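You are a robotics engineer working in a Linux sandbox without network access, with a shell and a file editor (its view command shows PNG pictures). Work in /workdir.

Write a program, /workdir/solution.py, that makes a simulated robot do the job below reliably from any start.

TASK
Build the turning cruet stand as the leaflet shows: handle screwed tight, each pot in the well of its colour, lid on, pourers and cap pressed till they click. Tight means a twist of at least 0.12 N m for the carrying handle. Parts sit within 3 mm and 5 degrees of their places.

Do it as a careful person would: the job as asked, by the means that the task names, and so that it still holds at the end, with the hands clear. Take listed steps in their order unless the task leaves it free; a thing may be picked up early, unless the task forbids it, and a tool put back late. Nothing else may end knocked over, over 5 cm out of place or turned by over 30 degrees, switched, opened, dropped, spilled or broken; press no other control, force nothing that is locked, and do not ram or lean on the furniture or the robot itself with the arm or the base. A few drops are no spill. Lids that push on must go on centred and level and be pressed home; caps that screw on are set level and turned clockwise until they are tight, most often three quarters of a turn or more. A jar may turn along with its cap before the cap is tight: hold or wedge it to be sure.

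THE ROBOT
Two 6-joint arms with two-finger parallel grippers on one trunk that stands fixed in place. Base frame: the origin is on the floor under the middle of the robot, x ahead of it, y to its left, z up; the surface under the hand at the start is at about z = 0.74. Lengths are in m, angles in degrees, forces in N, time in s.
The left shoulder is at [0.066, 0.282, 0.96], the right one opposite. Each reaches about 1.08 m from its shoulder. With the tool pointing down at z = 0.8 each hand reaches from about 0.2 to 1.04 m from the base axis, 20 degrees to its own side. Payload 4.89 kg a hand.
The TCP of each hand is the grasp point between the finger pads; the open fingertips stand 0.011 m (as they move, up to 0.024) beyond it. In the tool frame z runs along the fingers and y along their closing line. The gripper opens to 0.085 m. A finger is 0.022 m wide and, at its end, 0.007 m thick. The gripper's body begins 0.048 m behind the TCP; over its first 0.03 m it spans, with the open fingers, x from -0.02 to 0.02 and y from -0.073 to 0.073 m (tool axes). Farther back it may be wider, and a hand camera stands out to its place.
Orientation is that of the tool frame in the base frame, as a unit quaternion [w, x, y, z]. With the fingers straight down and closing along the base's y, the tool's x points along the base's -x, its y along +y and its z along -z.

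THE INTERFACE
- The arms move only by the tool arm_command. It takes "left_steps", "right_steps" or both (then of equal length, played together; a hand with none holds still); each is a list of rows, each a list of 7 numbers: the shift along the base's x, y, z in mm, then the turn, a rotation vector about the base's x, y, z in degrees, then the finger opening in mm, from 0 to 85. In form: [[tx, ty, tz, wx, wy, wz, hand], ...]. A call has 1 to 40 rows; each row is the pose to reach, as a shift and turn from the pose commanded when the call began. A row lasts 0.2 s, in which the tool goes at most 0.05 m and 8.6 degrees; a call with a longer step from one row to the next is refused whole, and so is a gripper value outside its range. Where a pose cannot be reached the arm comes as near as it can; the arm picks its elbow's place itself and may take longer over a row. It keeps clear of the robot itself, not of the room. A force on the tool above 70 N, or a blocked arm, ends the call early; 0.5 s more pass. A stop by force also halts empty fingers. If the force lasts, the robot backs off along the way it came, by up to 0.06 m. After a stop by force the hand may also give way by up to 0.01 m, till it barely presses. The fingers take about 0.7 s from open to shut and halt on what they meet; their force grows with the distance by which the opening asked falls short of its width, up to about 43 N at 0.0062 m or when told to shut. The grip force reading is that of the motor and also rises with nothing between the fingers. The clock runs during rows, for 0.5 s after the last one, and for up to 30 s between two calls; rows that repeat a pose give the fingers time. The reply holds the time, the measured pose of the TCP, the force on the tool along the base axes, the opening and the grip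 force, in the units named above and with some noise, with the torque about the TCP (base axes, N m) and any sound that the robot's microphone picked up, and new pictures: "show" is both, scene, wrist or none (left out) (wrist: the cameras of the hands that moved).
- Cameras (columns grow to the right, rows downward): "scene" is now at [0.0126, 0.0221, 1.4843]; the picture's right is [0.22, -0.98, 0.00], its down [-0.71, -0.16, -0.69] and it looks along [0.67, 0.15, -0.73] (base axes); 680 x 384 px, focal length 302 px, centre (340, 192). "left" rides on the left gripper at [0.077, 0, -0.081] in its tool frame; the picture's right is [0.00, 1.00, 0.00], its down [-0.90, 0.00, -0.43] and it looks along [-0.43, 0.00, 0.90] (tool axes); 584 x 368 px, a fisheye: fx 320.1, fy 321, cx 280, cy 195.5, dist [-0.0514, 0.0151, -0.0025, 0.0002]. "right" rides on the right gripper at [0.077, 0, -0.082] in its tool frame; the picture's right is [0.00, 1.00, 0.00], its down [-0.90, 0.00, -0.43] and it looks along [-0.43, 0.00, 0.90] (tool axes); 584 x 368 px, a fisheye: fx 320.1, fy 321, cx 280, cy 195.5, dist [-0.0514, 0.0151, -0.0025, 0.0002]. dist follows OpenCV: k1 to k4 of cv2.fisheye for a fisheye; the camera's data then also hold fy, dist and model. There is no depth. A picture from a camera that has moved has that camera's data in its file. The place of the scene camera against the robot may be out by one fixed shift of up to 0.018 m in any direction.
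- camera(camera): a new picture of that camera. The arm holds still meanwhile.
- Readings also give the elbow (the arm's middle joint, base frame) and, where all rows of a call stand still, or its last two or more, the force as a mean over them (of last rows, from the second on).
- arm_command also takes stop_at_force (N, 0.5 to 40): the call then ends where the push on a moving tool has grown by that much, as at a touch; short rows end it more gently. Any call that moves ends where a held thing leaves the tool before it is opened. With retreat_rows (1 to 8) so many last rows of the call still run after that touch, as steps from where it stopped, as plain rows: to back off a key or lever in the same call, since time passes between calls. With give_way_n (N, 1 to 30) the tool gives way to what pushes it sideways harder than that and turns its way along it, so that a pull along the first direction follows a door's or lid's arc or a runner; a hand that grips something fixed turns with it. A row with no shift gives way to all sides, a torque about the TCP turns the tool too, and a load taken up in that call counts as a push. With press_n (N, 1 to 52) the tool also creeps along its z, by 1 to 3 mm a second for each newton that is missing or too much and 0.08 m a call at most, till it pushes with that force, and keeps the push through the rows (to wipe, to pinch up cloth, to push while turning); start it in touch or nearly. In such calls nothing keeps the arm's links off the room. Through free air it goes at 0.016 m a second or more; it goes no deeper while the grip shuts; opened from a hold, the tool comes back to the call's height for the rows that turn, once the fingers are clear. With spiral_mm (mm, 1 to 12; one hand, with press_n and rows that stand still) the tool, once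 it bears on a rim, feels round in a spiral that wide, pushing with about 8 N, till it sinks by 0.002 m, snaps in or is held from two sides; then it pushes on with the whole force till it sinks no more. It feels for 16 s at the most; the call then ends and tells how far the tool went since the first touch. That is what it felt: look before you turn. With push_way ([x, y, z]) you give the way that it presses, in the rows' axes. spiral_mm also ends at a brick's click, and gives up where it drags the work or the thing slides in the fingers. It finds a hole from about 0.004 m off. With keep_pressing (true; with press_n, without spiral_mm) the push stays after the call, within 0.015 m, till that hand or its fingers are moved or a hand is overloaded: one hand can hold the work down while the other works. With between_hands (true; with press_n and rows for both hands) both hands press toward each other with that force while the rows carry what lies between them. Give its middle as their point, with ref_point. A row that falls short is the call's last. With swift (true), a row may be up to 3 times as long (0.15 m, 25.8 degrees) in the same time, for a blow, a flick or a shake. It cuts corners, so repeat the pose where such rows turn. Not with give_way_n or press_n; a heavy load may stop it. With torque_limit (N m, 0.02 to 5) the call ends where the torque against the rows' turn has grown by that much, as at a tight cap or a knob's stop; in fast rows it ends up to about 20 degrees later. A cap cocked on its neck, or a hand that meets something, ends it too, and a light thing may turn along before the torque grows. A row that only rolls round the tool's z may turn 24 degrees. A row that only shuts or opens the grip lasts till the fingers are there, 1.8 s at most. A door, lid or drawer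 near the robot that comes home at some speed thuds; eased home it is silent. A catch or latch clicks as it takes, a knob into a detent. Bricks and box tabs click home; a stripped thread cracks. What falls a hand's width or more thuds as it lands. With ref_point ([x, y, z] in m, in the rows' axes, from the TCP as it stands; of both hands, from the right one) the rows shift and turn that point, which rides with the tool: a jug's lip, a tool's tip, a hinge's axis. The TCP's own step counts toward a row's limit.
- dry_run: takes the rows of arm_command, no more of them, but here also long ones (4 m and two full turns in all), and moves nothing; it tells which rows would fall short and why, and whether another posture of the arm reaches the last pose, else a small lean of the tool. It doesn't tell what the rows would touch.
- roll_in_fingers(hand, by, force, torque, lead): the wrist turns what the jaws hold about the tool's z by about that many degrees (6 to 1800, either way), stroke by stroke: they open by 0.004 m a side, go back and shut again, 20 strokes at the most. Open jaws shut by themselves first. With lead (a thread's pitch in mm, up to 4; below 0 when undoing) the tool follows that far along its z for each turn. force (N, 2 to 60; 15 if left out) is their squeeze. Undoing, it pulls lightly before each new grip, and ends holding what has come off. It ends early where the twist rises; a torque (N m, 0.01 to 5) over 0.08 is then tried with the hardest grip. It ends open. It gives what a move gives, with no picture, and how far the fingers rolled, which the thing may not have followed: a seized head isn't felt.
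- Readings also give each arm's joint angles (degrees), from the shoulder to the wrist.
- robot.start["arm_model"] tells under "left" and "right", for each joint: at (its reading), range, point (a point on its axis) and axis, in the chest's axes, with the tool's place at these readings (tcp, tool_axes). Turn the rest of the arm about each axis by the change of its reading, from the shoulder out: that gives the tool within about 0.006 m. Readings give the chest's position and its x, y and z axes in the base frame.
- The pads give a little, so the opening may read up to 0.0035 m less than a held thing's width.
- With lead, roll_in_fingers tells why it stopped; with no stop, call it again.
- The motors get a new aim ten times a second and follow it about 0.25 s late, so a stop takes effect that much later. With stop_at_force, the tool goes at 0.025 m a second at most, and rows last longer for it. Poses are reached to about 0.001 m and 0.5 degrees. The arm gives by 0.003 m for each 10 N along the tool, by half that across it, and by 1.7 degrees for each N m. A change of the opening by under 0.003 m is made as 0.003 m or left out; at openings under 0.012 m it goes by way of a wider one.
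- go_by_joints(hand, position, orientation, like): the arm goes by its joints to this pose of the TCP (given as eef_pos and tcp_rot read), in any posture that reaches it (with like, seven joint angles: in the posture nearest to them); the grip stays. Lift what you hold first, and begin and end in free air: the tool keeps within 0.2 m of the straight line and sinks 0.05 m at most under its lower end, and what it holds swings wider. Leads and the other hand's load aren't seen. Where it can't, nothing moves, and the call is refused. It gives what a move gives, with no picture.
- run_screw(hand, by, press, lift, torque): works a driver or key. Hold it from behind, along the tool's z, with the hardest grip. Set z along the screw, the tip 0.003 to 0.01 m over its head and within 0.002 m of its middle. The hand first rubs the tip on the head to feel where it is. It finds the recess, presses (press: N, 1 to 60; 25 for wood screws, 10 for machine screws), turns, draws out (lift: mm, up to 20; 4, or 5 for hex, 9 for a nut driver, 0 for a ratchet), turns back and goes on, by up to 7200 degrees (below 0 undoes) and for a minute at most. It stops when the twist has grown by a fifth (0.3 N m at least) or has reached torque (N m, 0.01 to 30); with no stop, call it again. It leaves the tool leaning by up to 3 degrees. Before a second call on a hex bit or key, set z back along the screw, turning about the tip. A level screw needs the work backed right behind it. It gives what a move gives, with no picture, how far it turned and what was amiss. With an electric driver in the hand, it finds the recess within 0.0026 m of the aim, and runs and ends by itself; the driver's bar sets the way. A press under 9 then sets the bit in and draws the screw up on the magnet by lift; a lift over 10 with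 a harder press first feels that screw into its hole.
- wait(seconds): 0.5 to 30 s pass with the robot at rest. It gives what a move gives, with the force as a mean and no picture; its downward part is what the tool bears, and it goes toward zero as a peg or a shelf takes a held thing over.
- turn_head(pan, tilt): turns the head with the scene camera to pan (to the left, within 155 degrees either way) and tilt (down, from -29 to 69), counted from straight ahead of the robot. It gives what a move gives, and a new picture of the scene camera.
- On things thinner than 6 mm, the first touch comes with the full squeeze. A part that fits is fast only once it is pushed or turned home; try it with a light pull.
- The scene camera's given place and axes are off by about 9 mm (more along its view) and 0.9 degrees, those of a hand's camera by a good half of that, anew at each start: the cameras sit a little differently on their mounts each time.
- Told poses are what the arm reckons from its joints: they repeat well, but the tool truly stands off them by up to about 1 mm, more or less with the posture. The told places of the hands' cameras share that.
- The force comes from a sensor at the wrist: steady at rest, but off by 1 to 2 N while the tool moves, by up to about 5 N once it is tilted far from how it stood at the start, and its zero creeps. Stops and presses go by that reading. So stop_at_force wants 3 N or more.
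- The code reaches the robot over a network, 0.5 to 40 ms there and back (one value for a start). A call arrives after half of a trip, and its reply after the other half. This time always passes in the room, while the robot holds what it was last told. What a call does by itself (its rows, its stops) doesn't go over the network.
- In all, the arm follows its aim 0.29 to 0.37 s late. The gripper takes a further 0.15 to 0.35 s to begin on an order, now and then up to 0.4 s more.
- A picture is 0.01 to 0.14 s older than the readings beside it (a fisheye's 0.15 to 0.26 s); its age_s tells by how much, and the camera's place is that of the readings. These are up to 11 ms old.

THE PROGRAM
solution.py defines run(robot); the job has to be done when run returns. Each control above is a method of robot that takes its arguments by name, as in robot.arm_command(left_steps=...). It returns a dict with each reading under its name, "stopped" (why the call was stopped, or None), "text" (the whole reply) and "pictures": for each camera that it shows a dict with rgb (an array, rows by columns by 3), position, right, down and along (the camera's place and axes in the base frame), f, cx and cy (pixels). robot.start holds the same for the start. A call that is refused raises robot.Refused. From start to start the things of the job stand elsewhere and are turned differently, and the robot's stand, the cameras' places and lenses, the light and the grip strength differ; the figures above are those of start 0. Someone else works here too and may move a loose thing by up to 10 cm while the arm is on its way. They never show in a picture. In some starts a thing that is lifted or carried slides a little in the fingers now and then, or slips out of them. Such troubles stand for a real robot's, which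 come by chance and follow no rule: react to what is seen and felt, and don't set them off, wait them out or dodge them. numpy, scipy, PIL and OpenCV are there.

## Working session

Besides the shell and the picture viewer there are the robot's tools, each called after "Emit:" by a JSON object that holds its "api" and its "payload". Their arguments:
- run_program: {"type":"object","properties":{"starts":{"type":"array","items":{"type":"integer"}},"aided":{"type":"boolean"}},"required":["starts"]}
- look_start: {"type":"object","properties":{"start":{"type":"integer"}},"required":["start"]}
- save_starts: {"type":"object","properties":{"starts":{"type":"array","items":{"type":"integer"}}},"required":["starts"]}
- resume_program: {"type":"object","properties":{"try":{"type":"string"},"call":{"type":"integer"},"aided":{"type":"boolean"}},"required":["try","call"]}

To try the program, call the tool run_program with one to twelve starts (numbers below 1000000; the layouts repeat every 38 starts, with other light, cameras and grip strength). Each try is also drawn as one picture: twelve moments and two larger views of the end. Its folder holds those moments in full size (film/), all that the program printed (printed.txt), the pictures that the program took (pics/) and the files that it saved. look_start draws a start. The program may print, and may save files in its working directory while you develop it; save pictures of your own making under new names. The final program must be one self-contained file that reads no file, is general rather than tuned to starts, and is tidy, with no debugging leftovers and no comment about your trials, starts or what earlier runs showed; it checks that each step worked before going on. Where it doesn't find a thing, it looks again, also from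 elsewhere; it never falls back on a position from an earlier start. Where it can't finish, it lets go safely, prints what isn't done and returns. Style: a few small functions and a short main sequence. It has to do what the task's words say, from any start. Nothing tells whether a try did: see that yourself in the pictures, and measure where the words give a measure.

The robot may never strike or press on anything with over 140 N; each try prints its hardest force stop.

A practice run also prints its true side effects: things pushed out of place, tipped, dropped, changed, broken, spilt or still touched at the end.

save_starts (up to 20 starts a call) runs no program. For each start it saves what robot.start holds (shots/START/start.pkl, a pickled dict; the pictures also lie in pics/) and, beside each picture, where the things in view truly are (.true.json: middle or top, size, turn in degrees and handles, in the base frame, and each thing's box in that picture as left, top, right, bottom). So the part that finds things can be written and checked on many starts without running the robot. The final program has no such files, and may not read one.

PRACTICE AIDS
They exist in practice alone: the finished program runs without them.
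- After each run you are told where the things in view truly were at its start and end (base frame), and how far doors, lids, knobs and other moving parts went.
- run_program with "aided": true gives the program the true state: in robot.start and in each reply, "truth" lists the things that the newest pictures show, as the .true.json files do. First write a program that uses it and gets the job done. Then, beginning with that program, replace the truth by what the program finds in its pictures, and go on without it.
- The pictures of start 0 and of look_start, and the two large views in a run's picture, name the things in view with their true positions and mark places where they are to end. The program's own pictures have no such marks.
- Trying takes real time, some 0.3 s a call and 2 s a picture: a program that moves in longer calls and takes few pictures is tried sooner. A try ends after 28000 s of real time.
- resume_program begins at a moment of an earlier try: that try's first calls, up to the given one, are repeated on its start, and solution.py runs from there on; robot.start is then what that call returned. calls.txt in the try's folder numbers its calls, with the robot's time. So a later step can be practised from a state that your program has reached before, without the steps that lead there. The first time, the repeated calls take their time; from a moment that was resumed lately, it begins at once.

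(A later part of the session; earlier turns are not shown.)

```bash
cd /workdir; ls; ls src dev runs; wc -l src/*.py
```

```text
dev
pics
runs
shots
solution.py
src
start0
tab.py
tab2.py
dev:
arm0.py
bench2.py
bench3.py
cal.pkl
cal1.py
cal2.py
col1.py
det.sh
det1.py
det2.py
det3.py
det4.py
det5.py
dets.sh
ed.py
fits.py
geom1.py
hand1.py
kin.py
lay.py
lg.py
lib0.py
logwrap.py
m1.py
m2.py
m3.py
m4.py
m5.py
m6.py
mk.sh
mont.py
mount0.pkl
plan1.py
plan2.py
plans.sh
replay.py
s1.py
s2.py
s3.py
shapeopt.py
trace.py
vis.py

runs:
002_start1
004_start0
005_start0
006_start0
007_start0
008_start0
009_start0
010_start0
011_start0
012_start38
012_start40
012_start41
013_start39
013_start40
013_start41
013_start44
013_start46
013_start47
013_start48
013_start50
013_start51
013_start53
013_start54
013_start55
014_start0
015_start24
016_start12
016_start2
016_start3
016_start6

src:
a_geo.py
b_shape.py
c_models.py
d_view.py
e_arm.py
f_find.py
g_plan.py
h_work.py
   71 src/a_geo.py
  117 src/b_shape.py
   78 src/c_models.py
  214 src/d_view.py
  172 src/e_arm.py
  277 src/f_find.py
  205 src/g_plan.py
  269 src/h_work.py
 1403 total
```

```bash
cd /workdir; cat src/h_work.py
```

```text
# ---------------------------------------------------------------- getting about and looking

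CLEAR = 0.96
# Where each hand takes its pictures of the bench: how far left of the board's middle, and along which bearing.
LOOKOUTS = {'left': ((0.1, 90), (0.32, 90), (0.36, -90), (0.12, -90)), 'right': ((-0.12, -90), (-0.34, -90), (-0.38, 90), (-0.14, 90))}


def rise(hand):
    if hand.aim[2, 3] < CLEAR - 0.005:
        hand.move(shifted(hand.aim, (CLEAR - hand.aim[2, 3]) * Z))


def park(scene, hand):
    if distance(hand.aim, hand.home) > 0.01:
        hand.move(*way_over(scene, hand, hand.home))


def make_way(scene, hand):
    park(scene, next(other for other in scene.hands if other is not hand))


def travel(scene, hand, goal):
    make_way(scene, hand)
    hand.move(*way_over(scene, hand, goal))


def survey(scene, ahead=0):
    """Pictures of the whole bench, taken along a line so far ahead of the board's middle."""
    views = []
    for hand in scene.hands:
        hand.opening = WIDE_OPEN
        for aside, bearing in LOOKOUTS[hand.name]:
            travel(scene, hand, facing([*(scene.board.middle[:2] + [ahead, aside]), CLEAR], bearing))
            views.append(hand.look())
    return views


def first_look(left, right):
    """Finds the board, from several places if need be, and then all that lies on and round it."""
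    right.move(right.home)
    for place in ((0.5, 0.15, 1.12), (0.45, 0.3, 1.2), (0.6, 0, 1.2)):
        left.move(facing(place, 0))
        if board := rough_board(left.look()):
            scene = Scene([left, right], board)
            scene.take_stock(survey(scene))
            return scene
    raise Trouble('the board is not to be seen')


def look_again(scene, wanted):
    """Finds the stand and the loose parts anew, from further places while the wanted ones are missing."""
    views = []
    for ahead in (0, -0.16, 0.08):
        views += survey(scene, ahead)
        scene.locate_stand(views)
        scene.locate_loose(views)
        if all(name in scene.parts for name in wanted):
            return


# ---------------------------------------------------------------- taking parts and putting them down

def reachable(hand, tools):
    """The first of the tool poses that the robot itself finds within reach."""
    for tool in itertools.islice(tools, 30):
        if hand.can_reach(backed(tool, APPROACH), tool):
            return tool
    raise Trouble(f'the {hand.name} hand finds no place for its load')


def best_grasp(scene, name, to_seat):
    for grasp in itertools.islice(grasps(scene, name, to_seat), 30):
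        make_way(scene, grasp.hand)
        if grasp.hand.can_reach(backed(grasp.tool, APPROACH), grasp.tool):
            return grasp


def pick(scene, name, grasp):
    """Goes to the part, sees whether it still lies there and grips it; if it has been moved, only finds it anew."""
    hand, before = grasp.hand, scene.parts[name].frame
    hand.set_fingers(grasp.opening)
    travel(scene, hand, backed(grasp.tool, APPROACH))
    if not scene.locate([hand.look()], name):
        raise Trouble(f'the {name} is no longer where it was')
    tool = scene.parts[name].frame @ inverse(before) @ grasp.tool
    if (distance(tool, grasp.tool) > 0.006 or turned_between(tool, grasp.tool) > 12
            or approach_cost(Room(scene, name), hand, tool, grasp.opening, grasp.width) == np.inf):
        return rise(hand)
    if hand.feel(backed(tool, APPROACH), APPROACH * tool[:3, 2], 6, 0.005) > 0.003:
        raise Trouble(f'the fingers met something on their way to the {name}')
    hand.set_fingers(0)
    if not -0.0045 < hand.gap - grasp.width < 0.003:
        hand.set_fingers(grasp.opening)
        raise Trouble(f'the fingers did not shut on the {name} as they should')
    hand.load, hand.width, scene.held = Thing(kind_of(name), inverse(hand.aim) @ scene.parts[name].frame), grasp.width, name


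def carry(scene, hand, goal):
    """Brings the load to the goal and sees how it lies in the fingers there; returns that picture."""
    hand.move(shifted(hand.aim, 0.02 * Z), step=0.01)
    travel(scene, hand, goal)
    view = hand.look()
    scene.locate_load(view, hand)
    return view


def let_go(scene, hand, spare):
    """Opens the fingers and draws them back; returns a picture of the part."""
    scene.parts[scene.held], scene.held, hand.load = hand.carried(), None, None
    hand.set_fingers(hand.width + spare)
    hand.move(backed(hand.aim, APPROACH), step=0.02)
    view = hand.look()
    rise(hand)
    return view


def put_down(scene, hand, name, tilt):
    """Puts the load down gently at a free place, standing or lying."""
    spots = free_spots(scene, name, hand.carried().middle, bool(tilt))
    tool = reachable(hand, (tool for _, tool in placings(scene, Room(scene), hand, hand.load, hand.width, tilt, spots)))
    planned = hand.carried(tool)
    carry(scene, hand, shifted(tool, HOVER * Z))
    tool = aligned(tool[:3, :3], hand.load, planned.frame[:3, 3], planned.axis)
    hand.feel(shifted(tool, 0.006 * Z), -0.01 * Z, 4, 0.002)
    view = let_go(scene, hand, 0.016)
    scene.parts[name] = scene.settle([view], scene.parts[name], scene.things(name))
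    if not scene.locate([view], name):
        raise Trouble(f'the {name} did not stay where it was put')


# ---------------------------------------------------------------- building the stand

HOVER = 0.015
FEELERS = [0 * X, 0 * X] + [radius * heading(bearing) for radius in (0.0016, 0.003) for bearing in (0, 180, 60, 240, 120, 300)]
CLICKING, TWIST = ('pourer', 'cap'), 0.2


def sight_seat(scene, view, name):
    """Sharpens the place of the part's seat, unless the part hides it."""
    if name != 'turntable':
        scene.locate_stand([view])
        scene.track([view], SEATS[name].host)


def hover_over_seat(scene, hand, name):
    for _ in range(3):
        tool = reachable(hand, seatings(scene, hand, name))
        sight_seat(scene, carry(scene, hand, shifted(tool, (SEATS[name].depth + HOVER) * Z)), name)
        if distance(aligned(tool[:3, :3], hand.load, scene.seat(name)), tool) < 0.012:
            return
    raise Trouble(f'the seat of the {name} does not keep still')


def insert(scene, hand, name):
    """Lowers the load onto its seat; where it catches on the rim, looks again and then feels round about."""
    depth = SEATS[name].depth
    hover_over_seat(scene, hand, name)
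    for count, offset in enumerate(FEELERS):
        tool = aligned(hand.aim[:3, :3], hand.load, scene.seat(name) + offset)
        hand.feel(shifted(tool, (depth + 0.005) * Z), -(depth + 0.009) * Z, 4, 0.003)
        if hand.carried().frame[2, 3] < scene.seat(name)[2] + 0.003:
            return
        hand.move(shifted(tool, (depth + 0.008) * Z), step=0.01)
        if count % 3 == 0:
            view = hand.look()
            scene.locate_load(view, hand)
            sight_seat(scene, view, name)
    raise Trouble(f'the {name} does not go onto its seat')


def press_home(hand, name):
    for force in (14, 22, 30, 38, 46, 52):
        if not hand.clicked:
            hand.follow([hand.aim] * 5, press_n=force)
    if not hand.clicked:
        raise Trouble(f'the {name} does not click')


def screw_tight(hand):
    for _ in range(4):
        hand.read(hand.robot.roll_in_fingers(hand=hand.name, by=720, force=25, torque=TWIST, lead=THREAD_PITCH))
        hand.aim = hand.tool
        if 'torque asked for' in (hand.reply['stopped'] or ''):
            return
    raise Trouble('the handle does not get tight')


def mount(scene, hand, name):
    """Puts the load on its seat, makes it fast and sees that it sits there."""
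    hand.clicked = False
    if scene.off_seat(name, hand.carried()) > 0.004:
        insert(scene, hand, name)
    if kind_of(name) in CLICKING:
        press_home(hand, name)
    if name == 'handle':
        screw_tight(hand)
    view = let_go(scene, hand, 0.012)
    scene.confirm([view], name)


def move_part(scene, name, to_seat):
    """Takes the part once, to its seat or to a better place; if it's hemmed in, moves its nearest neighbour instead."""
    loose = [other for other in scene.loose() if other != 'foot' or name == 'foot']
    for other in sorted(loose, key=lambda other: np.linalg.norm(scene.parts[other].middle - scene.parts[name].middle))[:3]:
        if grasp := best_grasp(scene, other, to_seat and other == name):
            pick(scene, other, grasp)
            if grasp.hand.load and grasp.tilt is None:
                mount(scene, grasp.hand, other)
            elif grasp.hand.load:
                put_down(scene, grasp.hand, other, grasp.tilt)
            return
    raise Trouble(f'there is no way to grip the {name}')


def work_on(scene, name):
    """Makes one move toward mounting the part: the foot must stand level and in reach, with room for the turntable."""
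    if any(needed not in scene.parts for needed in ('foot', 'turntable', name)):
        raise Trouble('a part is missing')
    foot = scene.parts['foot']
    crowding = [other for other in scene.loose() if other not in ('foot', 'ring', 'turntable')
                and np.linalg.norm((scene.parts[other].middle - foot.middle)[:2]) < 0.14]
    if not scene.mounted and (foot.tilt > 2 or not fitters(scene)):
        move_part(scene, 'foot', False)
    elif name == 'turntable' and crowding:
        move_part(scene, crowding[0], False)
    else:
        move_part(scene, name, True)


def come_clear(scene):
    """After trouble, puts down what a hand still holds and lifts the hands."""
    for hand in scene.hands:
        if hand.load:
            lean = angle(hand.load.axis, -Z)
            put_down(scene, hand, scene.held, LYING.get(hand.load.kind, 0) if lean > 67 else 0)
        elif hand.aim[2, 3] < CLEAR - 0.005:
            hand.move(backed(hand.aim, APPROACH), step=0.02)
            rise(hand)
    scene.held = None


def build(scene, robot):
    for name in SEATS:
        for _ in range(8):
            try:
                work_on(scene, name)
            except (Trouble, robot.Refused) as trouble:
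                print(f'{name}: {trouble}')
                come_clear(scene)
                look_again(scene, ('foot', 'turntable', name))
            if name in scene.mounted:
                break
        else:
            raise Trouble(f'the {name} could not be mounted')


def run(robot):
    hands, scene = [Hand(robot, 'left'), Hand(robot, 'right')], None
    try:
        scene = first_look(*hands)
        build(scene, robot)
        for hand in hands:
            park(scene, hand)
    except (Trouble, robot.Refused) as trouble:
        print(f'Stopped: {trouble}')
    missing = [name for name in SEATS if not scene or name not in scene.mounted]
    print('Not done: ' + ', '.join(missing) if missing else 'The cruet stand is built.')
```

```bash
cd /workdir; cat src/f_find.py
```

```text
# ---------------------------------------------------------------- finding the parts

PARTS = ('turntable', 'foot', 'soy', 'vinegar', 'pot', 'holder', 'handle', 'lid', 'cap', 'ring', 'pourer', 'pourer 2')
CELL, SIGHT = 0.004, 0.48
CONVINCING, CHANCE = 0.25, 0.37
ON_THE_LEVEL, IN_THE_FINGERS = (5, 5, 0.1, 0.1, 0.1, 10), (3, 0.3, 3, 0.5, 4, 5)


def kind_of(name):
    return name.split()[0]


def trust(thing, colours):
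    """Bright steel mirrors what is round it, so it counts for little on a part that has another colour to go by."""
    return np.where((colours == 'steel') & (thing.shape.colour != 'steel'), 0.3, 1)


def colour_match(views, thing, others=(), shifts=np.zeros((1, 3))):
    """For each of the shifts, what share of the thing shows its proper colour in the pictures; deep shade counts half."""
    skin, normal, colours = thing.skin[::3], thing.shape.skin_normal[::3] @ thing.frame[:3, :3].T, thing.shape.skin_colour[::3]
    area, proper = 1e-6, np.zeros(len(shifts))
    for view in views:
        slant = np.sum(normal * unit(view.camera[:3, 3] - skin), 1)
        seen = slant > 0.1
        seen[seen] = view.shows(skin[seen] + MM * normal[seen], [thing, *others])
        pixels = view.pixels(skin[seen])[:, None] + view.pixels(thing.middle + shifts) - view.pixels(thing.middle)
        weight = (slant * trust(thing, colours))[seen]
        proper += weight @ np.minimum(view.shares(colours[seen], pixels) + 0.5 * sample(view.colours['dark'], pixels)[..., 0], 1)
        area += weight.sum()
    return proper / area


def scan(views, thing, others, span):
    """Shifts the thing level, by up to span, to where the pictures look most like it; returns how much they do."""
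    steps = np.linspace(-span, span, 15)
    shifts = np.array([(x, y, 0) for x in steps for y in steps])
    count, support = 10, np.zeros(len(shifts))
    for view in views:
        _, pixels, across, _, colours, outline = model_edges(view, thing, others)
        moves = view.pixels(thing.middle + shifts) - view.pixels(thing.middle)
        doubled = np.c_[across[:, 0] ** 2 - across[:, 1] ** 2, 2 * across[:, 0] * across[:, 1]]
        weight = np.where(outline, 1, 0.5) * trust(thing, colours)
        support += np.einsum('n,nj,nsj->s', weight, doubled, sample(view.grain, pixels[:, None] + moves))
        count += weight.sum()
    merits = support / count * (colour_match(views, thing, others, shifts) + 0.1)
    thing.frame = shifted(thing.frame, shifts[merits.argmax()])
    return merits.max()


def agreement(views, thing, others=()):
    """The weight of the evidence for the thing, and how well (0 to 1) edges and colours bear it out."""
    count, total, support = 0, 0, 0
    for view in views:
        _, rates, miss, weight, colours = find_edges(view, thing, 1.5, others)
        allowed = np.hypot(0.75, 0.4 * MM * np.linalg.norm(rates, axis=1))
        support += trust(thing, colours) @ (np.sqrt(weight) * np.exp(-0.5 * (miss / allowed) ** 2))
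        count, total = count + len(miss), total + trust(thing, colours).sum()
    if count < 20:
        return 0, 0
    share = colour_match(views, thing, others)[0]
    return share * (support - CHANCE * total) / np.sqrt(len(views)), share * support / total


def views_of_place(views, place):
    around = place + 0.015 * np.array([X, -X, Y, -Y])
    return [view for view in views if np.linalg.norm(place - view.camera[:3, 3]) < SIGHT and view.shows(around).any()]


def rough_board(view):
    """Where the largest blue patch of one picture lies, if it has one."""
    patch = cv2.morphologyEx(np.uint8(view.colours['board'] > 0.5), cv2.MORPH_OPEN, np.ones((5, 5), np.uint8))
    labels = cv2.connectedComponents(patch)[1]
    if np.count_nonzero(labels) < 10000:
        return None
    rays = view.rays(np.argwhere(labels == 1 + np.bincount(labels.ravel())[1:].argmax())[::5, ::-1])
    points = view.camera[:3, 3] + rays * (BOARD - view.camera[2, 3]) / rays[:, 2:]
    centre, sides, turned = cv2.minAreaRect(np.float32(points[:, :2]))
    turned += 90 * (sides[0] > sides[1])
    return Thing('board', pose([*centre, TABLE], turn(Z, (turned + 90) % 180 - 90)))


class Scene:
    """What is known to lie on the bench, and which parts are on the stand already."""

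    def __init__(self, hands, board):
        self.hands, self.board, self.cloth = hands, board, np.zeros((0, 3))
        self.parts, self.mounted, self.held = {}, [], None
        self.leaflet = Thing('leaflet', pose(apply(board.frame, [0.19, 0.1, 0])))

    def things(self, *but):
        sockets = [Thing('socket', self.board.frame @ pose([x * MM, y * MM, BOARD - TABLE])) for x, y in SOCKETS]
        return [part for name, part in self.parts.items() if name not in (*but, self.held)] + sockets

    def loose(self):
        return [name for name in self.parts if name not in self.mounted and (name != 'foot' or not self.mounted)]

    def in_sight(self, *but):
        """All that can hide something from a camera."""
        return self.things(*but) + [hand.carried() for hand in self.hands if hand.load]

    def inside_board(self, points):
        """How far inside the board's outline the points are."""
        return np.min(self.board.shape.half - np.abs(apply(inverse(self.board.frame), points)[..., :2]), -1)

    def ground(self, points):
        return np.where(self.inside_board(points) > 0, BOARD, TABLE)

    def backdrop(self, points, margin=0):
        """How high the leaflet, and the walls behind it and to its left, stand at the points."""
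        x, y = np.moveaxis(apply(inverse(self.leaflet.frame), points)[..., :2] + margin, -1, 0)
        leaflet = ((x > -0.002) & (y > -0.001)) * (TABLE + np.minimum(0.012 + 1.95 * x, 0.275))
        return np.where((x > 0.197) | (y > 0.505), 2.0, leaflet)

    def rested(self, thing, lift=0):
        """The thing, let down or lifted until it touches the ground."""
        skin = thing.skin
        return Thing(thing.kind, shifted(thing.frame, (np.max(self.ground(skin) - skin[:, 2]) + lift) * Z))

    def seat(self, name):
        """Where the middle of the part's underside belongs."""
        host, height, _ = SEATS[name]
        screwed_in = THREAD_LENGTH * (name == 'handle' and name in self.mounted)
        return apply(self.parts[host].frame, [*np.multiply(WELLS.get(name, (0, 0)), MM), height - screwed_in])

    def off_seat(self, name, part):
        return np.linalg.norm(part.frame[:3, 3] - self.seat(name))

    def restack(self):
        """Lets all parts of the stand follow the turntable or, before that is on, the foot."""
        if 'turntable' in self.mounted and self.off_seat('turntable', self.parts['turntable']) > 0.003:
            self.parts['foot'].frame = shifted(self.parts['turntable'].frame, -SEATS['turntable'].height * Z)
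        for name in self.mounted:
            if name != 'turntable':
                self.parts[name] = Thing(kind_of(name), pose(self.seat(name)))

    def votes(self, views, colour, height, others):
        """A grid at this height above the ground, and how much of the colour the pictures show at its cells."""
        x, y = np.meshgrid(np.arange(-0.42, 0.36, CELL), np.arange(-0.58, 0.58, CELL), indexing='ij')
        cells = apply(self.board.frame, np.dstack([x, y, 0 * x]))
        cells[..., 2] = self.ground(cells) + height
        votes, voters = np.zeros(x.shape), np.full(x.shape, 1e-3)
        for view in views:
            rays = cells - view.camera[:3, 3]
            behind = cells - rays * height / rays[..., 2:]
            seen = np.linalg.norm(rays, axis=-1) < SIGHT
            seen[seen] = view.shows(behind[seen], others) & (self.backdrop(behind[seen], 0.015) == 0)
            votes[seen] += sample(view.colours[colour], view.pixels(cells[seen]))[:, 0]
            voters += seen
        return cells, votes / voters

    def likely_places(self, views, shape, height, others):
        """The middles of the patches that have the shape's colour and about its width or its length."""
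        (cells, votes), places = self.votes(views, shape.colour, height, others), []
        for spread, count in ((0.5 * shape.radius / CELL, 4), (0.45 * shape.bound / CELL, 2)):
            patches = cv2.GaussianBlur(votes, (0, 0), spread) - 0.6 * cv2.GaussianBlur(votes, (0, 0), 3 * spread)
            peaks = (patches == cv2.dilate(patches, np.ones((7, 7)))) & (patches > max(0.12, 0.45 * patches.max()))
            places += [place for place in cells[peaks][np.argsort(-patches[peaks])][:count]
                       if all(np.linalg.norm(place - other) > 0.009 for other in places)]
        return places

    def guesses(self, views, kind, others, lift):
        """For each likely place, standing and lying, the poses that look most like the pictures, with the views of them."""
        shape = SHAPES[kind]
        stances = [(shape.heart[2], {'foot': (0,), 'turntable': (0,), 'ring': (0, 25)}.get(kind, (0, 25, 180)))]
        if kind in LYING:
            stances.append((shape.radius, (90, 115) if kind == 'pourer' else (LYING[kind],)))
        for height, tilts in stances:
            ways = [turn(heading(bearing), tilt) for tilt in tilts
                    for bearing in range(0, 360, {0: 360, 180: 360, 25: 90}.get(tilt, 20))]
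            if kind == 'turntable':
                ways = [turn(Z, spin) for spin in range(0, 360, 15)]
            for place in self.likely_places(views, shape, height + lift, others):
                near = views_of_place(views, place)
                things = [self.rested(Thing(kind, pose(place - way @ shape.heart, way)), lift) for way in ways if near]
                merits = [scan(near, thing, others, 0.007 + 0.15 * shape.bound) for thing in things]
                yield from ((near, things[i]) for i in np.argsort(merits)[::-1][:3] if merits[i] > 0.7 * abs(max(merits)))

    def settle(self, views, thing, others, lift=0):
        """The thing, set exactly on end or on its side where it is nearly so and the ground is level."""
        tilt = min((0, LYING.get(thing.kind, 0), 180), key=lambda natural: abs(natural - thing.tilt))
        if abs(tilt - thing.tilt) > 6 or tilt not in (0, 180) and np.ptp(self.ground(thing.skin)) > 0:
            return thing
        axes = turn(np.cross(Z, thing.axis) + 1e-9 * X, tilt - thing.tilt) @ thing.frame[:3, :3]
        level = self.rested(Thing(thing.kind, pose(thing.middle - axes @ thing.shape.middle, axes)), lift)
        if abs((level.middle - thing.middle)[2]) > 0.004:
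            return thing
        return fit(views, level, ON_THE_LEVEL, others, reaches=(2, 1.5, 1.2))

    def search(self, views, name):
        """Looks for the part all over the pictures; tells whether it was found."""
        on_stand = self.mounted if name in ('foot', *self.mounted) else ()
        others, lift = self.in_sight(name, *on_stand, *['foot'] * bool(on_stand)), SEATS[name].height if name in self.mounted else 0
        best, found, last_tilt = -np.inf, None, self.parts[name].tilt if name in self.parts else 0
        for (near, guess), first in itertools.product(self.guesses(views, kind_of(name), others, lift), ((4,), (9, 6, 5))):
            thing = fit(near, Thing(guess.kind, guess.frame), (8, 8, 3, 10, 10, 15), others, reaches=(*first, 3, 3, 2, 1.5, 1.2))
            evidence, match = agreement(near, thing, others)
            evidence *= 1.25 if abs(thing.tilt - last_tilt) < 135 else 1
            if match > CONVINCING and evidence > best:
                best, found = evidence, (near, thing)
        if found:
            self.parts[name] = self.settle(*found, others, lift)
        return bool(found)

    def track(self, views, name):
        """Sharpens the pose of a part that should lie about where it did; tells whether the pictures bear that out."""
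        part, others = self.parts[name], self.in_sight(name)
        views = views_of_place(views, part.middle) if len(views) > 1 else views
        spins, tries = (0, -7, 7) if name == 'turntable' else (0, -12, 12) if 45 < part.tilt < 135 else (0,), []
        for spin, span in itertools.product(spins, (0.004, 0.014)):
            thing = Thing(part.kind, pose(part.middle, turn(Z, spin)) @ pose(-part.middle) @ part.frame)
            scan(views, thing, others, span)
            fit(views, thing, ON_THE_LEVEL, others, reaches=(4, 3, 2, 1.5, 1.2, 1.2))
            tries.append((agreement(views, thing, others)[1], thing))
        match, thing = max(tries, key=lambda entry: entry[0])
        if match > CONVINCING:
            self.parts[name] = thing
        return match > CONVINCING

    def locate(self, views, name):
        return name in self.parts and self.track(views, name) or self.search(views, name)

    def locate_stand(self, views):
        if not self.locate(views, 'turntable' if 'turntable' in self.mounted else 'foot'):
            raise Trouble('the stand is not to be seen')
        self.restack()

    def locate_loose(self, views):
        """Finds the loose parts where they were, or else anywhere on the bench, or else on their seats."""
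        names = [name for name in PARTS if name not in (*self.mounted, 'foot')]
        lost = [name for name in names if name not in self.parts or not self.track(views, name)]
        for name in lost:
            self.parts.pop(name, None)
        for name in lost:
            if not self.search(views, name) and SEATS[name].host in ('foot', *self.mounted):
                self.parts[name] = Thing(kind_of(name), pose(self.seat(name)))
                if not self.track(views, name):
                    del self.parts[name]

    def confirm(self, views, name):
        """Counts the part as mounted if the pictures show it on its seat."""
        part = self.parts[name]
        self.mounted.append(name)
        part.frame = pose([*part.frame[:2, 3], self.seat(name)[2]], swing(part.axis, Z) @ part.frame[:3, :3])
        if not self.track(views, name) or self.off_seat(name, self.parts[name]) > 0.005:
            self.mounted.remove(name)
            raise Trouble(f'the {name} is not on its seat')
        self.restack()

    def locate_load(self, view, hand):
        """Finds how the load lies in the fingers, where it may have slid or swung."""
        others, pads, tries = self.things(), backed(view.tool, 0.008 - fingertip(hand.width)), []
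        for slide, swung in itertools.product((0, 0.005, 0.01, -0.005), (0, 12, -12)):
            guess = shifted(pads @ pose(axes=turn(Y, swung)) @ inverse(pads) @ hand.carried().frame, -slide * Z)
            thing = fit([view], Thing(hand.load.kind, guess), IN_THE_FINGERS, others, pads, (4, 3, 2, 1.5, 1.2, 1.2))
            tries.append((agreement([view], thing, others)[1] + 0.03 * (not tries), thing))
        match, thing = max(tries, key=lambda entry: entry[0])
        if match < CONVINCING:
            raise Trouble(f'the {thing.kind} does not lie in the fingers as it should')
        hand.load = Thing(thing.kind, inverse(view.tool) @ thing.frame)

    def take_stock(self, views):
        """Finds the parts, easy ones first, and lets those that stand upright sharpen the cameras' calibration."""
        calibrate(views, {self.board: (20, 20, 0.01, 0.01, 0.01, 3)}, (16, 14, 12, 9, 6, 5, 3, 2, 1.5))
        self.leaflet.frame = pose(apply(self.board.frame, [0.19, 0.1, 0]))
        fit(views, self.leaflet, (20, 20, 0.01, 0.01, 0.01, 0.5), reaches=(24, 18, 12, 9, 6, 5, 3, 2, 1.5))
        for name in PARTS:
            self.search(views, name)
            if name in ('soy', 'holder', 'ring'):
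                slacks = {part: (3, 3, 0.05, 0.1, 0.1, 5) for part in self.parts.values() if part.tilt < 1}
                calibrate(views, {self.board: (3, 3, 0.01, 0.01, 0.01, 1), **slacks}, (3, 2, 1.5, 1.2))
                for known, part in self.parts.items():
                    near, others = views_of_place(views, part.middle), self.things(known)
                    self.parts[known] = self.settle(near, fit(near, part, (3, 3, 3, 5, 5, 5), others, reaches=(3, 2, 1.5, 1.2)), others)
        cells, votes = self.votes(views, 'cloth', 0.015, self.things())
        self.cloth = cells[cv2.erode(np.uint8(cv2.GaussianBlur(votes, (0, 0), 1) > 0.55), np.ones((3, 3))) > 0]
```

```bash
cd /workdir; cat src/a_geo.py src/b_shape.py src/c_models.py
```

```text
import heapq
import itertools
from collections import namedtuple
from functools import cached_property, lru_cache

import cv2
import numpy as np
from scipy.spatial import cKDTree
from scipy.spatial.transform import Rotation

MM = 0.001
X, Y, Z = np.eye(3)
DOWN = np.diag([-1.0, 1.0, -1.0])


# ---------------------------------------------------------------- poses (4 x 4 matrices)

def unit(v):
    return v / np.maximum(np.linalg.norm(v, axis=-1, keepdims=True), 1e-12)


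def turn(axis, degrees):
    return Rotation.from_rotvec(np.radians(degrees) * unit(np.asarray(axis, float))).as_matrix()


def pose(place=(0, 0, 0), axes=np.eye(3)):
    frame = np.eye(4)
    frame[:3, :3], frame[:3, 3] = axes, place
    return frame


def inverse(frame):
    return pose(-frame[:3, :3].T @ frame[:3, 3], frame[:3, :3].T)


def apply(frame, points):
    return np.asarray(points) @ frame[:3, :3].T + frame[:3, 3]


def shifted(frame, by):
    return pose(frame[:3, 3] + by, frame[:3, :3])


def nudge(step):
    """The small move that shifts by step[:3] and turns by the rotation vector step[3:]."""
    return pose(step[:3], Rotation.from_rotvec(step[3:]).as_matrix())


def angle(a, b):
    return np.degrees(np.arccos(np.clip(np.sum(unit(a) * unit(b), axis=-1), -1, 1)))


def distance(a, b):
    return np.linalg.norm(a[:3, 3] - b[:3, 3])


def turned_between(a, b):
    return np.degrees(np.arccos(np.clip((np.sum(a[:3, :3] * b[:3, :3]) - 1) / 2, -1, 1)))


def swing(a, b):
    """The least rotation that takes direction a to direction b."""
    axis = np.cross(a, b)
    if np.linalg.norm(axis) < 1e-9:
        axis = np.cross(a, X if abs(a[0]) < 0.9 else Y)
    return turn(axis, angle(a, b))


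def heading(degrees):
    return np.array([np.cos(np.radians(degrees)), np.sin(np.radians(degrees)), 0.0])


# ---------------------------------------------------------------- the parts' shapes

class Shape:
    """A turned solid, given by its outline in mm, and any further ones on it, each as ((x, y) of its axis, outline).

    An outline runs from the bottom round the outside to the top, as (radius, height) corners;
    a word among them sets the colour of the faces that follow.
    """

    def __init__(self, body, *extras):
        faces, colours, corners = [], [], []
        for axis, outline in (((0, 0), body), *extras):
            last, first = None, len(faces)
            for item in outline:
                if isinstance(item, str):
                    colour = item
                    continue
                if last is not None:
                    faces.append([*axis, *last, *item])
                    colours.append(colour)
                last = item
            corners += [(i, i + 1) for i in range(first, len(faces) - 1)]
        faces, self.colours = np.array(faces, float) * MM, np.array(colours)
        self.axis, self.start, self.run = faces[:, :2], faces[:, 2:4], faces[:, 4:] - faces[:, 2:4]
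        self.length = np.linalg.norm(self.run, axis=1)
        self.normal = unit(self.run[:, ::-1] * [1, -1])
        self.radius, self.height = faces[:, [2, 4]].max(), faces[:, [3, 5]].max()
        self.middle = np.array([0, 0, self.height / 2])
        self.bound = np.hypot(self.radius, self.height / 2)
        self.rims = self.sample_rims(corners)
        self.skin, self.skin_normal, self.skin_colour = self.sample_skin()
        self.colour = max(colours, key=list(self.skin_colour).count)
        self.heart = self.skin[self.skin_colour == self.colour, 2].mean() * Z

    def on_face(self, face, along, bearing):
        """Points and normals of the given faces."""
        r, z = (self.start[face] + along[:, None] * self.run[face]).T
        out = np.stack([np.cos(bearing), np.sin(bearing)], 1)
        return (np.c_[self.axis[face] + r[:, None] * out, z],
                np.c_[self.normal[face, :1] * out, self.normal[face, 1]])

    def sample_rims(self, corners):
        rows = []
        for a, b in corners:
            count = int(np.clip(self.start[b, 0] * 2 * np.pi / (2 * MM), 16, 72))
            bend = self.run[a, 0] * self.run[b, 1] - self.run[a, 1] * self.run[b, 0]
            sharp = self.normal[a] @ self.normal[b] < 0.6 or self.colours[a] != self.colours[b]
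            rows += [(a, b, 2 * np.pi * k / count, bend > 0, sharp) for k in range(count)]
        a, b, bearing, convex, sharp = (np.array(column) for column in zip(*rows))
        points, before = self.on_face(a, np.ones(len(a)), bearing)
        after = self.on_face(b, np.zeros(len(b)), bearing)[1]
        tangent = np.c_[-np.sin(bearing), np.cos(bearing), 0 * bearing]
        return points, tangent, before, after, convex, sharp, a, b

    def sample_skin(self):
        area = 2 * np.pi * (self.start[:, 0] + self.run[:, 0] / 2) * self.length
        spacing = max(2.5 * MM, np.sqrt(area.sum() / 700))
        counts = np.ceil(area / spacing ** 2).astype(int) + 3
        face = np.repeat(np.arange(len(area)), counts)
        along = np.concatenate([(np.arange(n) + 0.5) / n for n in counts])
        return (*self.on_face(face, along, 2.39996 * np.arange(len(face))), self.colours[face])

    def hit(self, eye, rays):
        """For each ray from the eye: at what multiple of its length it meets the solid."""
        slope = rays[:, :2] / np.where(np.abs(rays[:, 2:]) < 1e-7, 1e-7, rays[:, 2:])
        rise = self.start[:, 1] - eye[2]
        ax, ay = (eye[i] - self.axis[:, i] + slope[:, i, None] * rise for i in (0, 1))
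        bx, by = (slope[:, i, None] * self.run[:, 1] for i in (0, 1))
        a = bx * bx + by * by - self.run[:, 0] ** 2
        b = ax * bx + ay * by - self.start[:, 0] * self.run[:, 0]
        c = ax * ax + ay * ay - self.start[:, 0] ** 2
        best = np.full(a.shape, np.inf)
        with np.errstate(all='ignore'):
            root = np.sqrt(b * b - a * c)
            for along in ((-b - root) / a, (-b + root) / a):
                far = (rise + along * self.run[:, 1]) / rays[:, 2:]
                best = np.where((along >= 0) & (along <= 1) & (far > 0) & (far < best), far, best)
        return best.min(1)

    def contour(self, eye):
        """The edges that the eye sees: their points, tangents, outward normals and colours, and which are outlines."""
        points, tangent, before, after, convex, sharp, a, b = self.rims
        sees_a, sees_b = (np.sum(n * (eye - points), 1) > 0 for n in (before, after))
        outline = convex & (sees_a != sees_b)
        use = outline | (sharp & sees_a & sees_b)
        rims = (points[use], tangent[use], unit(before + after)[use], self.colours[np.where(sees_a, a, b)[use]], outline[use])

        offset = eye[:2] - self.axis
        with np.errstate(all='ignore'):
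            lean = self.normal[:, 1] * (eye[2] - self.start[:, 1]) / self.normal[:, 0]
            spread = np.arccos((self.start[:, 0] - lean) / np.linalg.norm(offset, axis=1))
        counts = np.where(np.isfinite(spread) & (self.normal[:, 0] > 0), np.ceil(self.length / (2 * MM)), 0).astype(int)
        face = np.tile(np.repeat(np.arange(len(counts)), counts), 2)
        along = np.tile(np.concatenate([(np.arange(n) + 0.5) / max(n, 1) for n in counts]), 2)
        bearing = np.arctan2(offset[face, 1], offset[face, 0]) + np.repeat([1, -1], len(face) // 2) * spread[face]
        points, normal = self.on_face(face, along, bearing)
        tangent = unit(self.on_face(face, along + 1, bearing)[0] - points)
        sides = (points, tangent, normal, self.colours[face], np.ones(len(face), bool))

        edges = [np.concatenate(pair) for pair in zip(rims, sides)]
        seen = self.hit(eye, edges[0] + 0.3 * MM * edges[2] - eye) > 1
        return [column[seen] for column in edges]


class Sheet:
    """A flat face of one colour, given by its corners in mm, anticlockwise as seen from its front."""

    def __init__(self, colour, *corners):
        self.colour, self.corners = colour, np.array(corners + corners[:1]) * MM
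        self.middle, self.half = self.corners[1:].mean(0), np.ptp(self.corners, axis=0)[:2] / 2

    def contour(self, eye):
        points = np.concatenate([np.linspace(a, b, 62)[1:-1] for a, b in zip(self.corners, self.corners[1:])])
        tangent = np.repeat(unit(np.diff(self.corners, axis=0)), 60, axis=0)
        normal = np.cross(tangent, np.cross(tangent[0], tangent[60]))
        return points, tangent, normal, np.full(len(points), self.colour), np.ones(len(points), bool)


def cup(colour, radius):
    return [colour, (0, 5), (radius + 2.5, 5), (radius + 2.5, 16.6), (radius, 16.6), (radius, 7), (0, 7)]


def cruet(colour):
    return Shape([colour, (0, 0), (20, 0), (22, 2), (22, 50), (20.1, 55.4), (17, 60.6), (11.5, 65), (11.5, 74), (12.8, 76.3),
                  (12.8, 78), (9, 78), (9, 60), (0, 60)])


TABLE, BOARD = 0.740, 0.752
WELLS = {'pot': (39.6, 39.6), 'holder': (-39.6, 39.6), 'soy': (-39.6, -39.6), 'vinegar': (39.6, -39.6)}
SOCKETS = ((-90, 140), (-70, -160), (-70, -210))
SHAPES = {
    'board': Sheet('board', (168.3, -369, 12), (168.3, 369, 12), (-168.3, 369, 12), (-168.3, -369, 12)),
    'leaflet': Sheet('white', (0, 0, 2), (138, 0, 265), (138, 420, 265), (0, 420, 2)),
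    'socket': Shape(['board', (9, 0), (12, 0), (12, 14), (9, 14), (9, 0)]),
    'foot': Shape(['dark', (0, 0), (75, 0), (75, 6), (50, 14), (28, 20), (5.9, 20),
                   'steel', (5.9, 68.7), (3.9, 68.7), (3.9, 80), (2.8, 81), (0, 81)]),
    'ring': Shape(['steel', (7.6, 0), (26, 0), (26, 10), (7.6, 10), (7.6, 0)]),
    'turntable': Shape(['bamboo', (7.5, 0), (86, 0), (86, 5.5), (16, 5.5), (16, 37.6), (14.2, 39.5), (7.5, 39.5), (7.5, 0)],
                       (WELLS['pot'], cup('red', 25.5)), (WELLS['holder'], cup('green', 17.5)),
                       (WELLS['soy'], cup('brown', 23.5)), (WELLS['vinegar'], cup('white', 23.5))),
    'handle': Shape(['steel', (0, 0), (8.6, 0), (8.6, 14), (6.3, 16), (6.3, 58), 'brown', (12, 58), (15, 61.4), (15, 80),
                     (11.2, 84), (0, 84)]),
    'holder': Shape(['green', (0, 0), (15, 0), (16, 1), (16, 49.6), (13.2, 49.6), (13.2, 59), (12, 59),
                     'bamboo', (12, 57.4), (0, 57.4)]),
    'pot': Shape(['red', (0, 0), (22, 0), (24, 2), (24, 41), (23, 42), (20.8, 42), (20.2, 25), (0, 25)]),
    'soy': cruet('brown'),
    'vinegar': cruet('white'),
    'pourer': Shape(['steel', (0, 0), (6.2, 0), (7.5, 2), (7.5, 8.8), (12.5, 8.8), (12.5, 18.8), (3.9, 21.6), (2.8, 36), (0, 36)]),
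    'lid': Shape(['red', (0, 0), (17, 0), (19.5, 7.7), (24, 7.7), (24, 9.3), (8, 16.2), (8, 26.7), (4.7, 30), (0, 30)]),
    'cap': Shape(['green', (0, 16), (14.5, 16), (14.5, 0), (17, 0), (17, 16.6), (15, 19), (2, 19), 'dark', (0, 19)]),
}

# Where the fingers take a part: its width there, the heights of the grip and of the two ends of the straight wall,
# and how far at most the fingertips pass the grip's middle.
Hold = namedtuple('Hold', 'width height low high bite')
HOLDS = {kind: Hold(*np.array(sizes) * MM) for kind, sizes in {
    'foot': (11.8, 56, 20, 68, 12), 'ring': (52, 6, 0, 10, 3.5), 'turntable': (32, 29, 6, 37, 8), 'handle': (30, 70, 61, 80, 9),
    'holder': (32, 40, 1, 49, 9), 'pot': (48, 33, 2, 40, 7), 'soy': (44, 42, 2, 50, 10), 'vinegar': (44, 42, 2, 50, 10),
    'pourer': (25, 15, 9, 19, 4), 'lid': (16, 23.5, 16, 27, 5), 'cap': (34, 10, 0, 17, 5)}.items()}

# In the leaflet's order: what each part goes on, how high above that one's underside it ends up,
# and how far above its seat it first meets it.
Seat = namedtuple('Seat', 'host height depth')
SEATS = {name: Seat(host, height * MM, depth * MM) for name, (host, height, depth) in {
    'ring': ('foot', 20, 61), 'turntable': ('foot', 30, 51), 'handle': ('foot', 75, 6),
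    'holder': ('turntable', 7, 9.6), 'pot': ('turntable', 7, 9.6), 'vinegar': ('turntable', 7, 9.6), 'soy': ('turntable', 7, 9.6),
    'pourer': ('vinegar', 69, 9), 'pourer 2': ('soy', 69, 9), 'lid': ('pot', 35, 7), 'cap': ('holder', 50, 9)}.items()}
THREAD_LENGTH, THREAD_PITCH = 0.005, 1.25

# The tilt at which a part can lie on its side.
LYING = {'soy': 90, 'vinegar': 90, 'holder': 90, 'pot': 90, 'cap': 90, 'pourer': 90, 'handle': 84.5}


class Thing:
    """One of the shapes at a pose."""

    def __init__(self, kind, frame):
        self.kind, self.shape, self.frame = kind, SHAPES[kind], frame

    @property
    def middle(self):
        return apply(self.frame, self.shape.middle)

    @property
    def axis(self):
        return self.frame[:3, 2]

    @property
    def tilt(self):
        return angle(self.axis, Z)

    @property
    def skin(self):
        return apply(self.frame, self.shape.skin)
```

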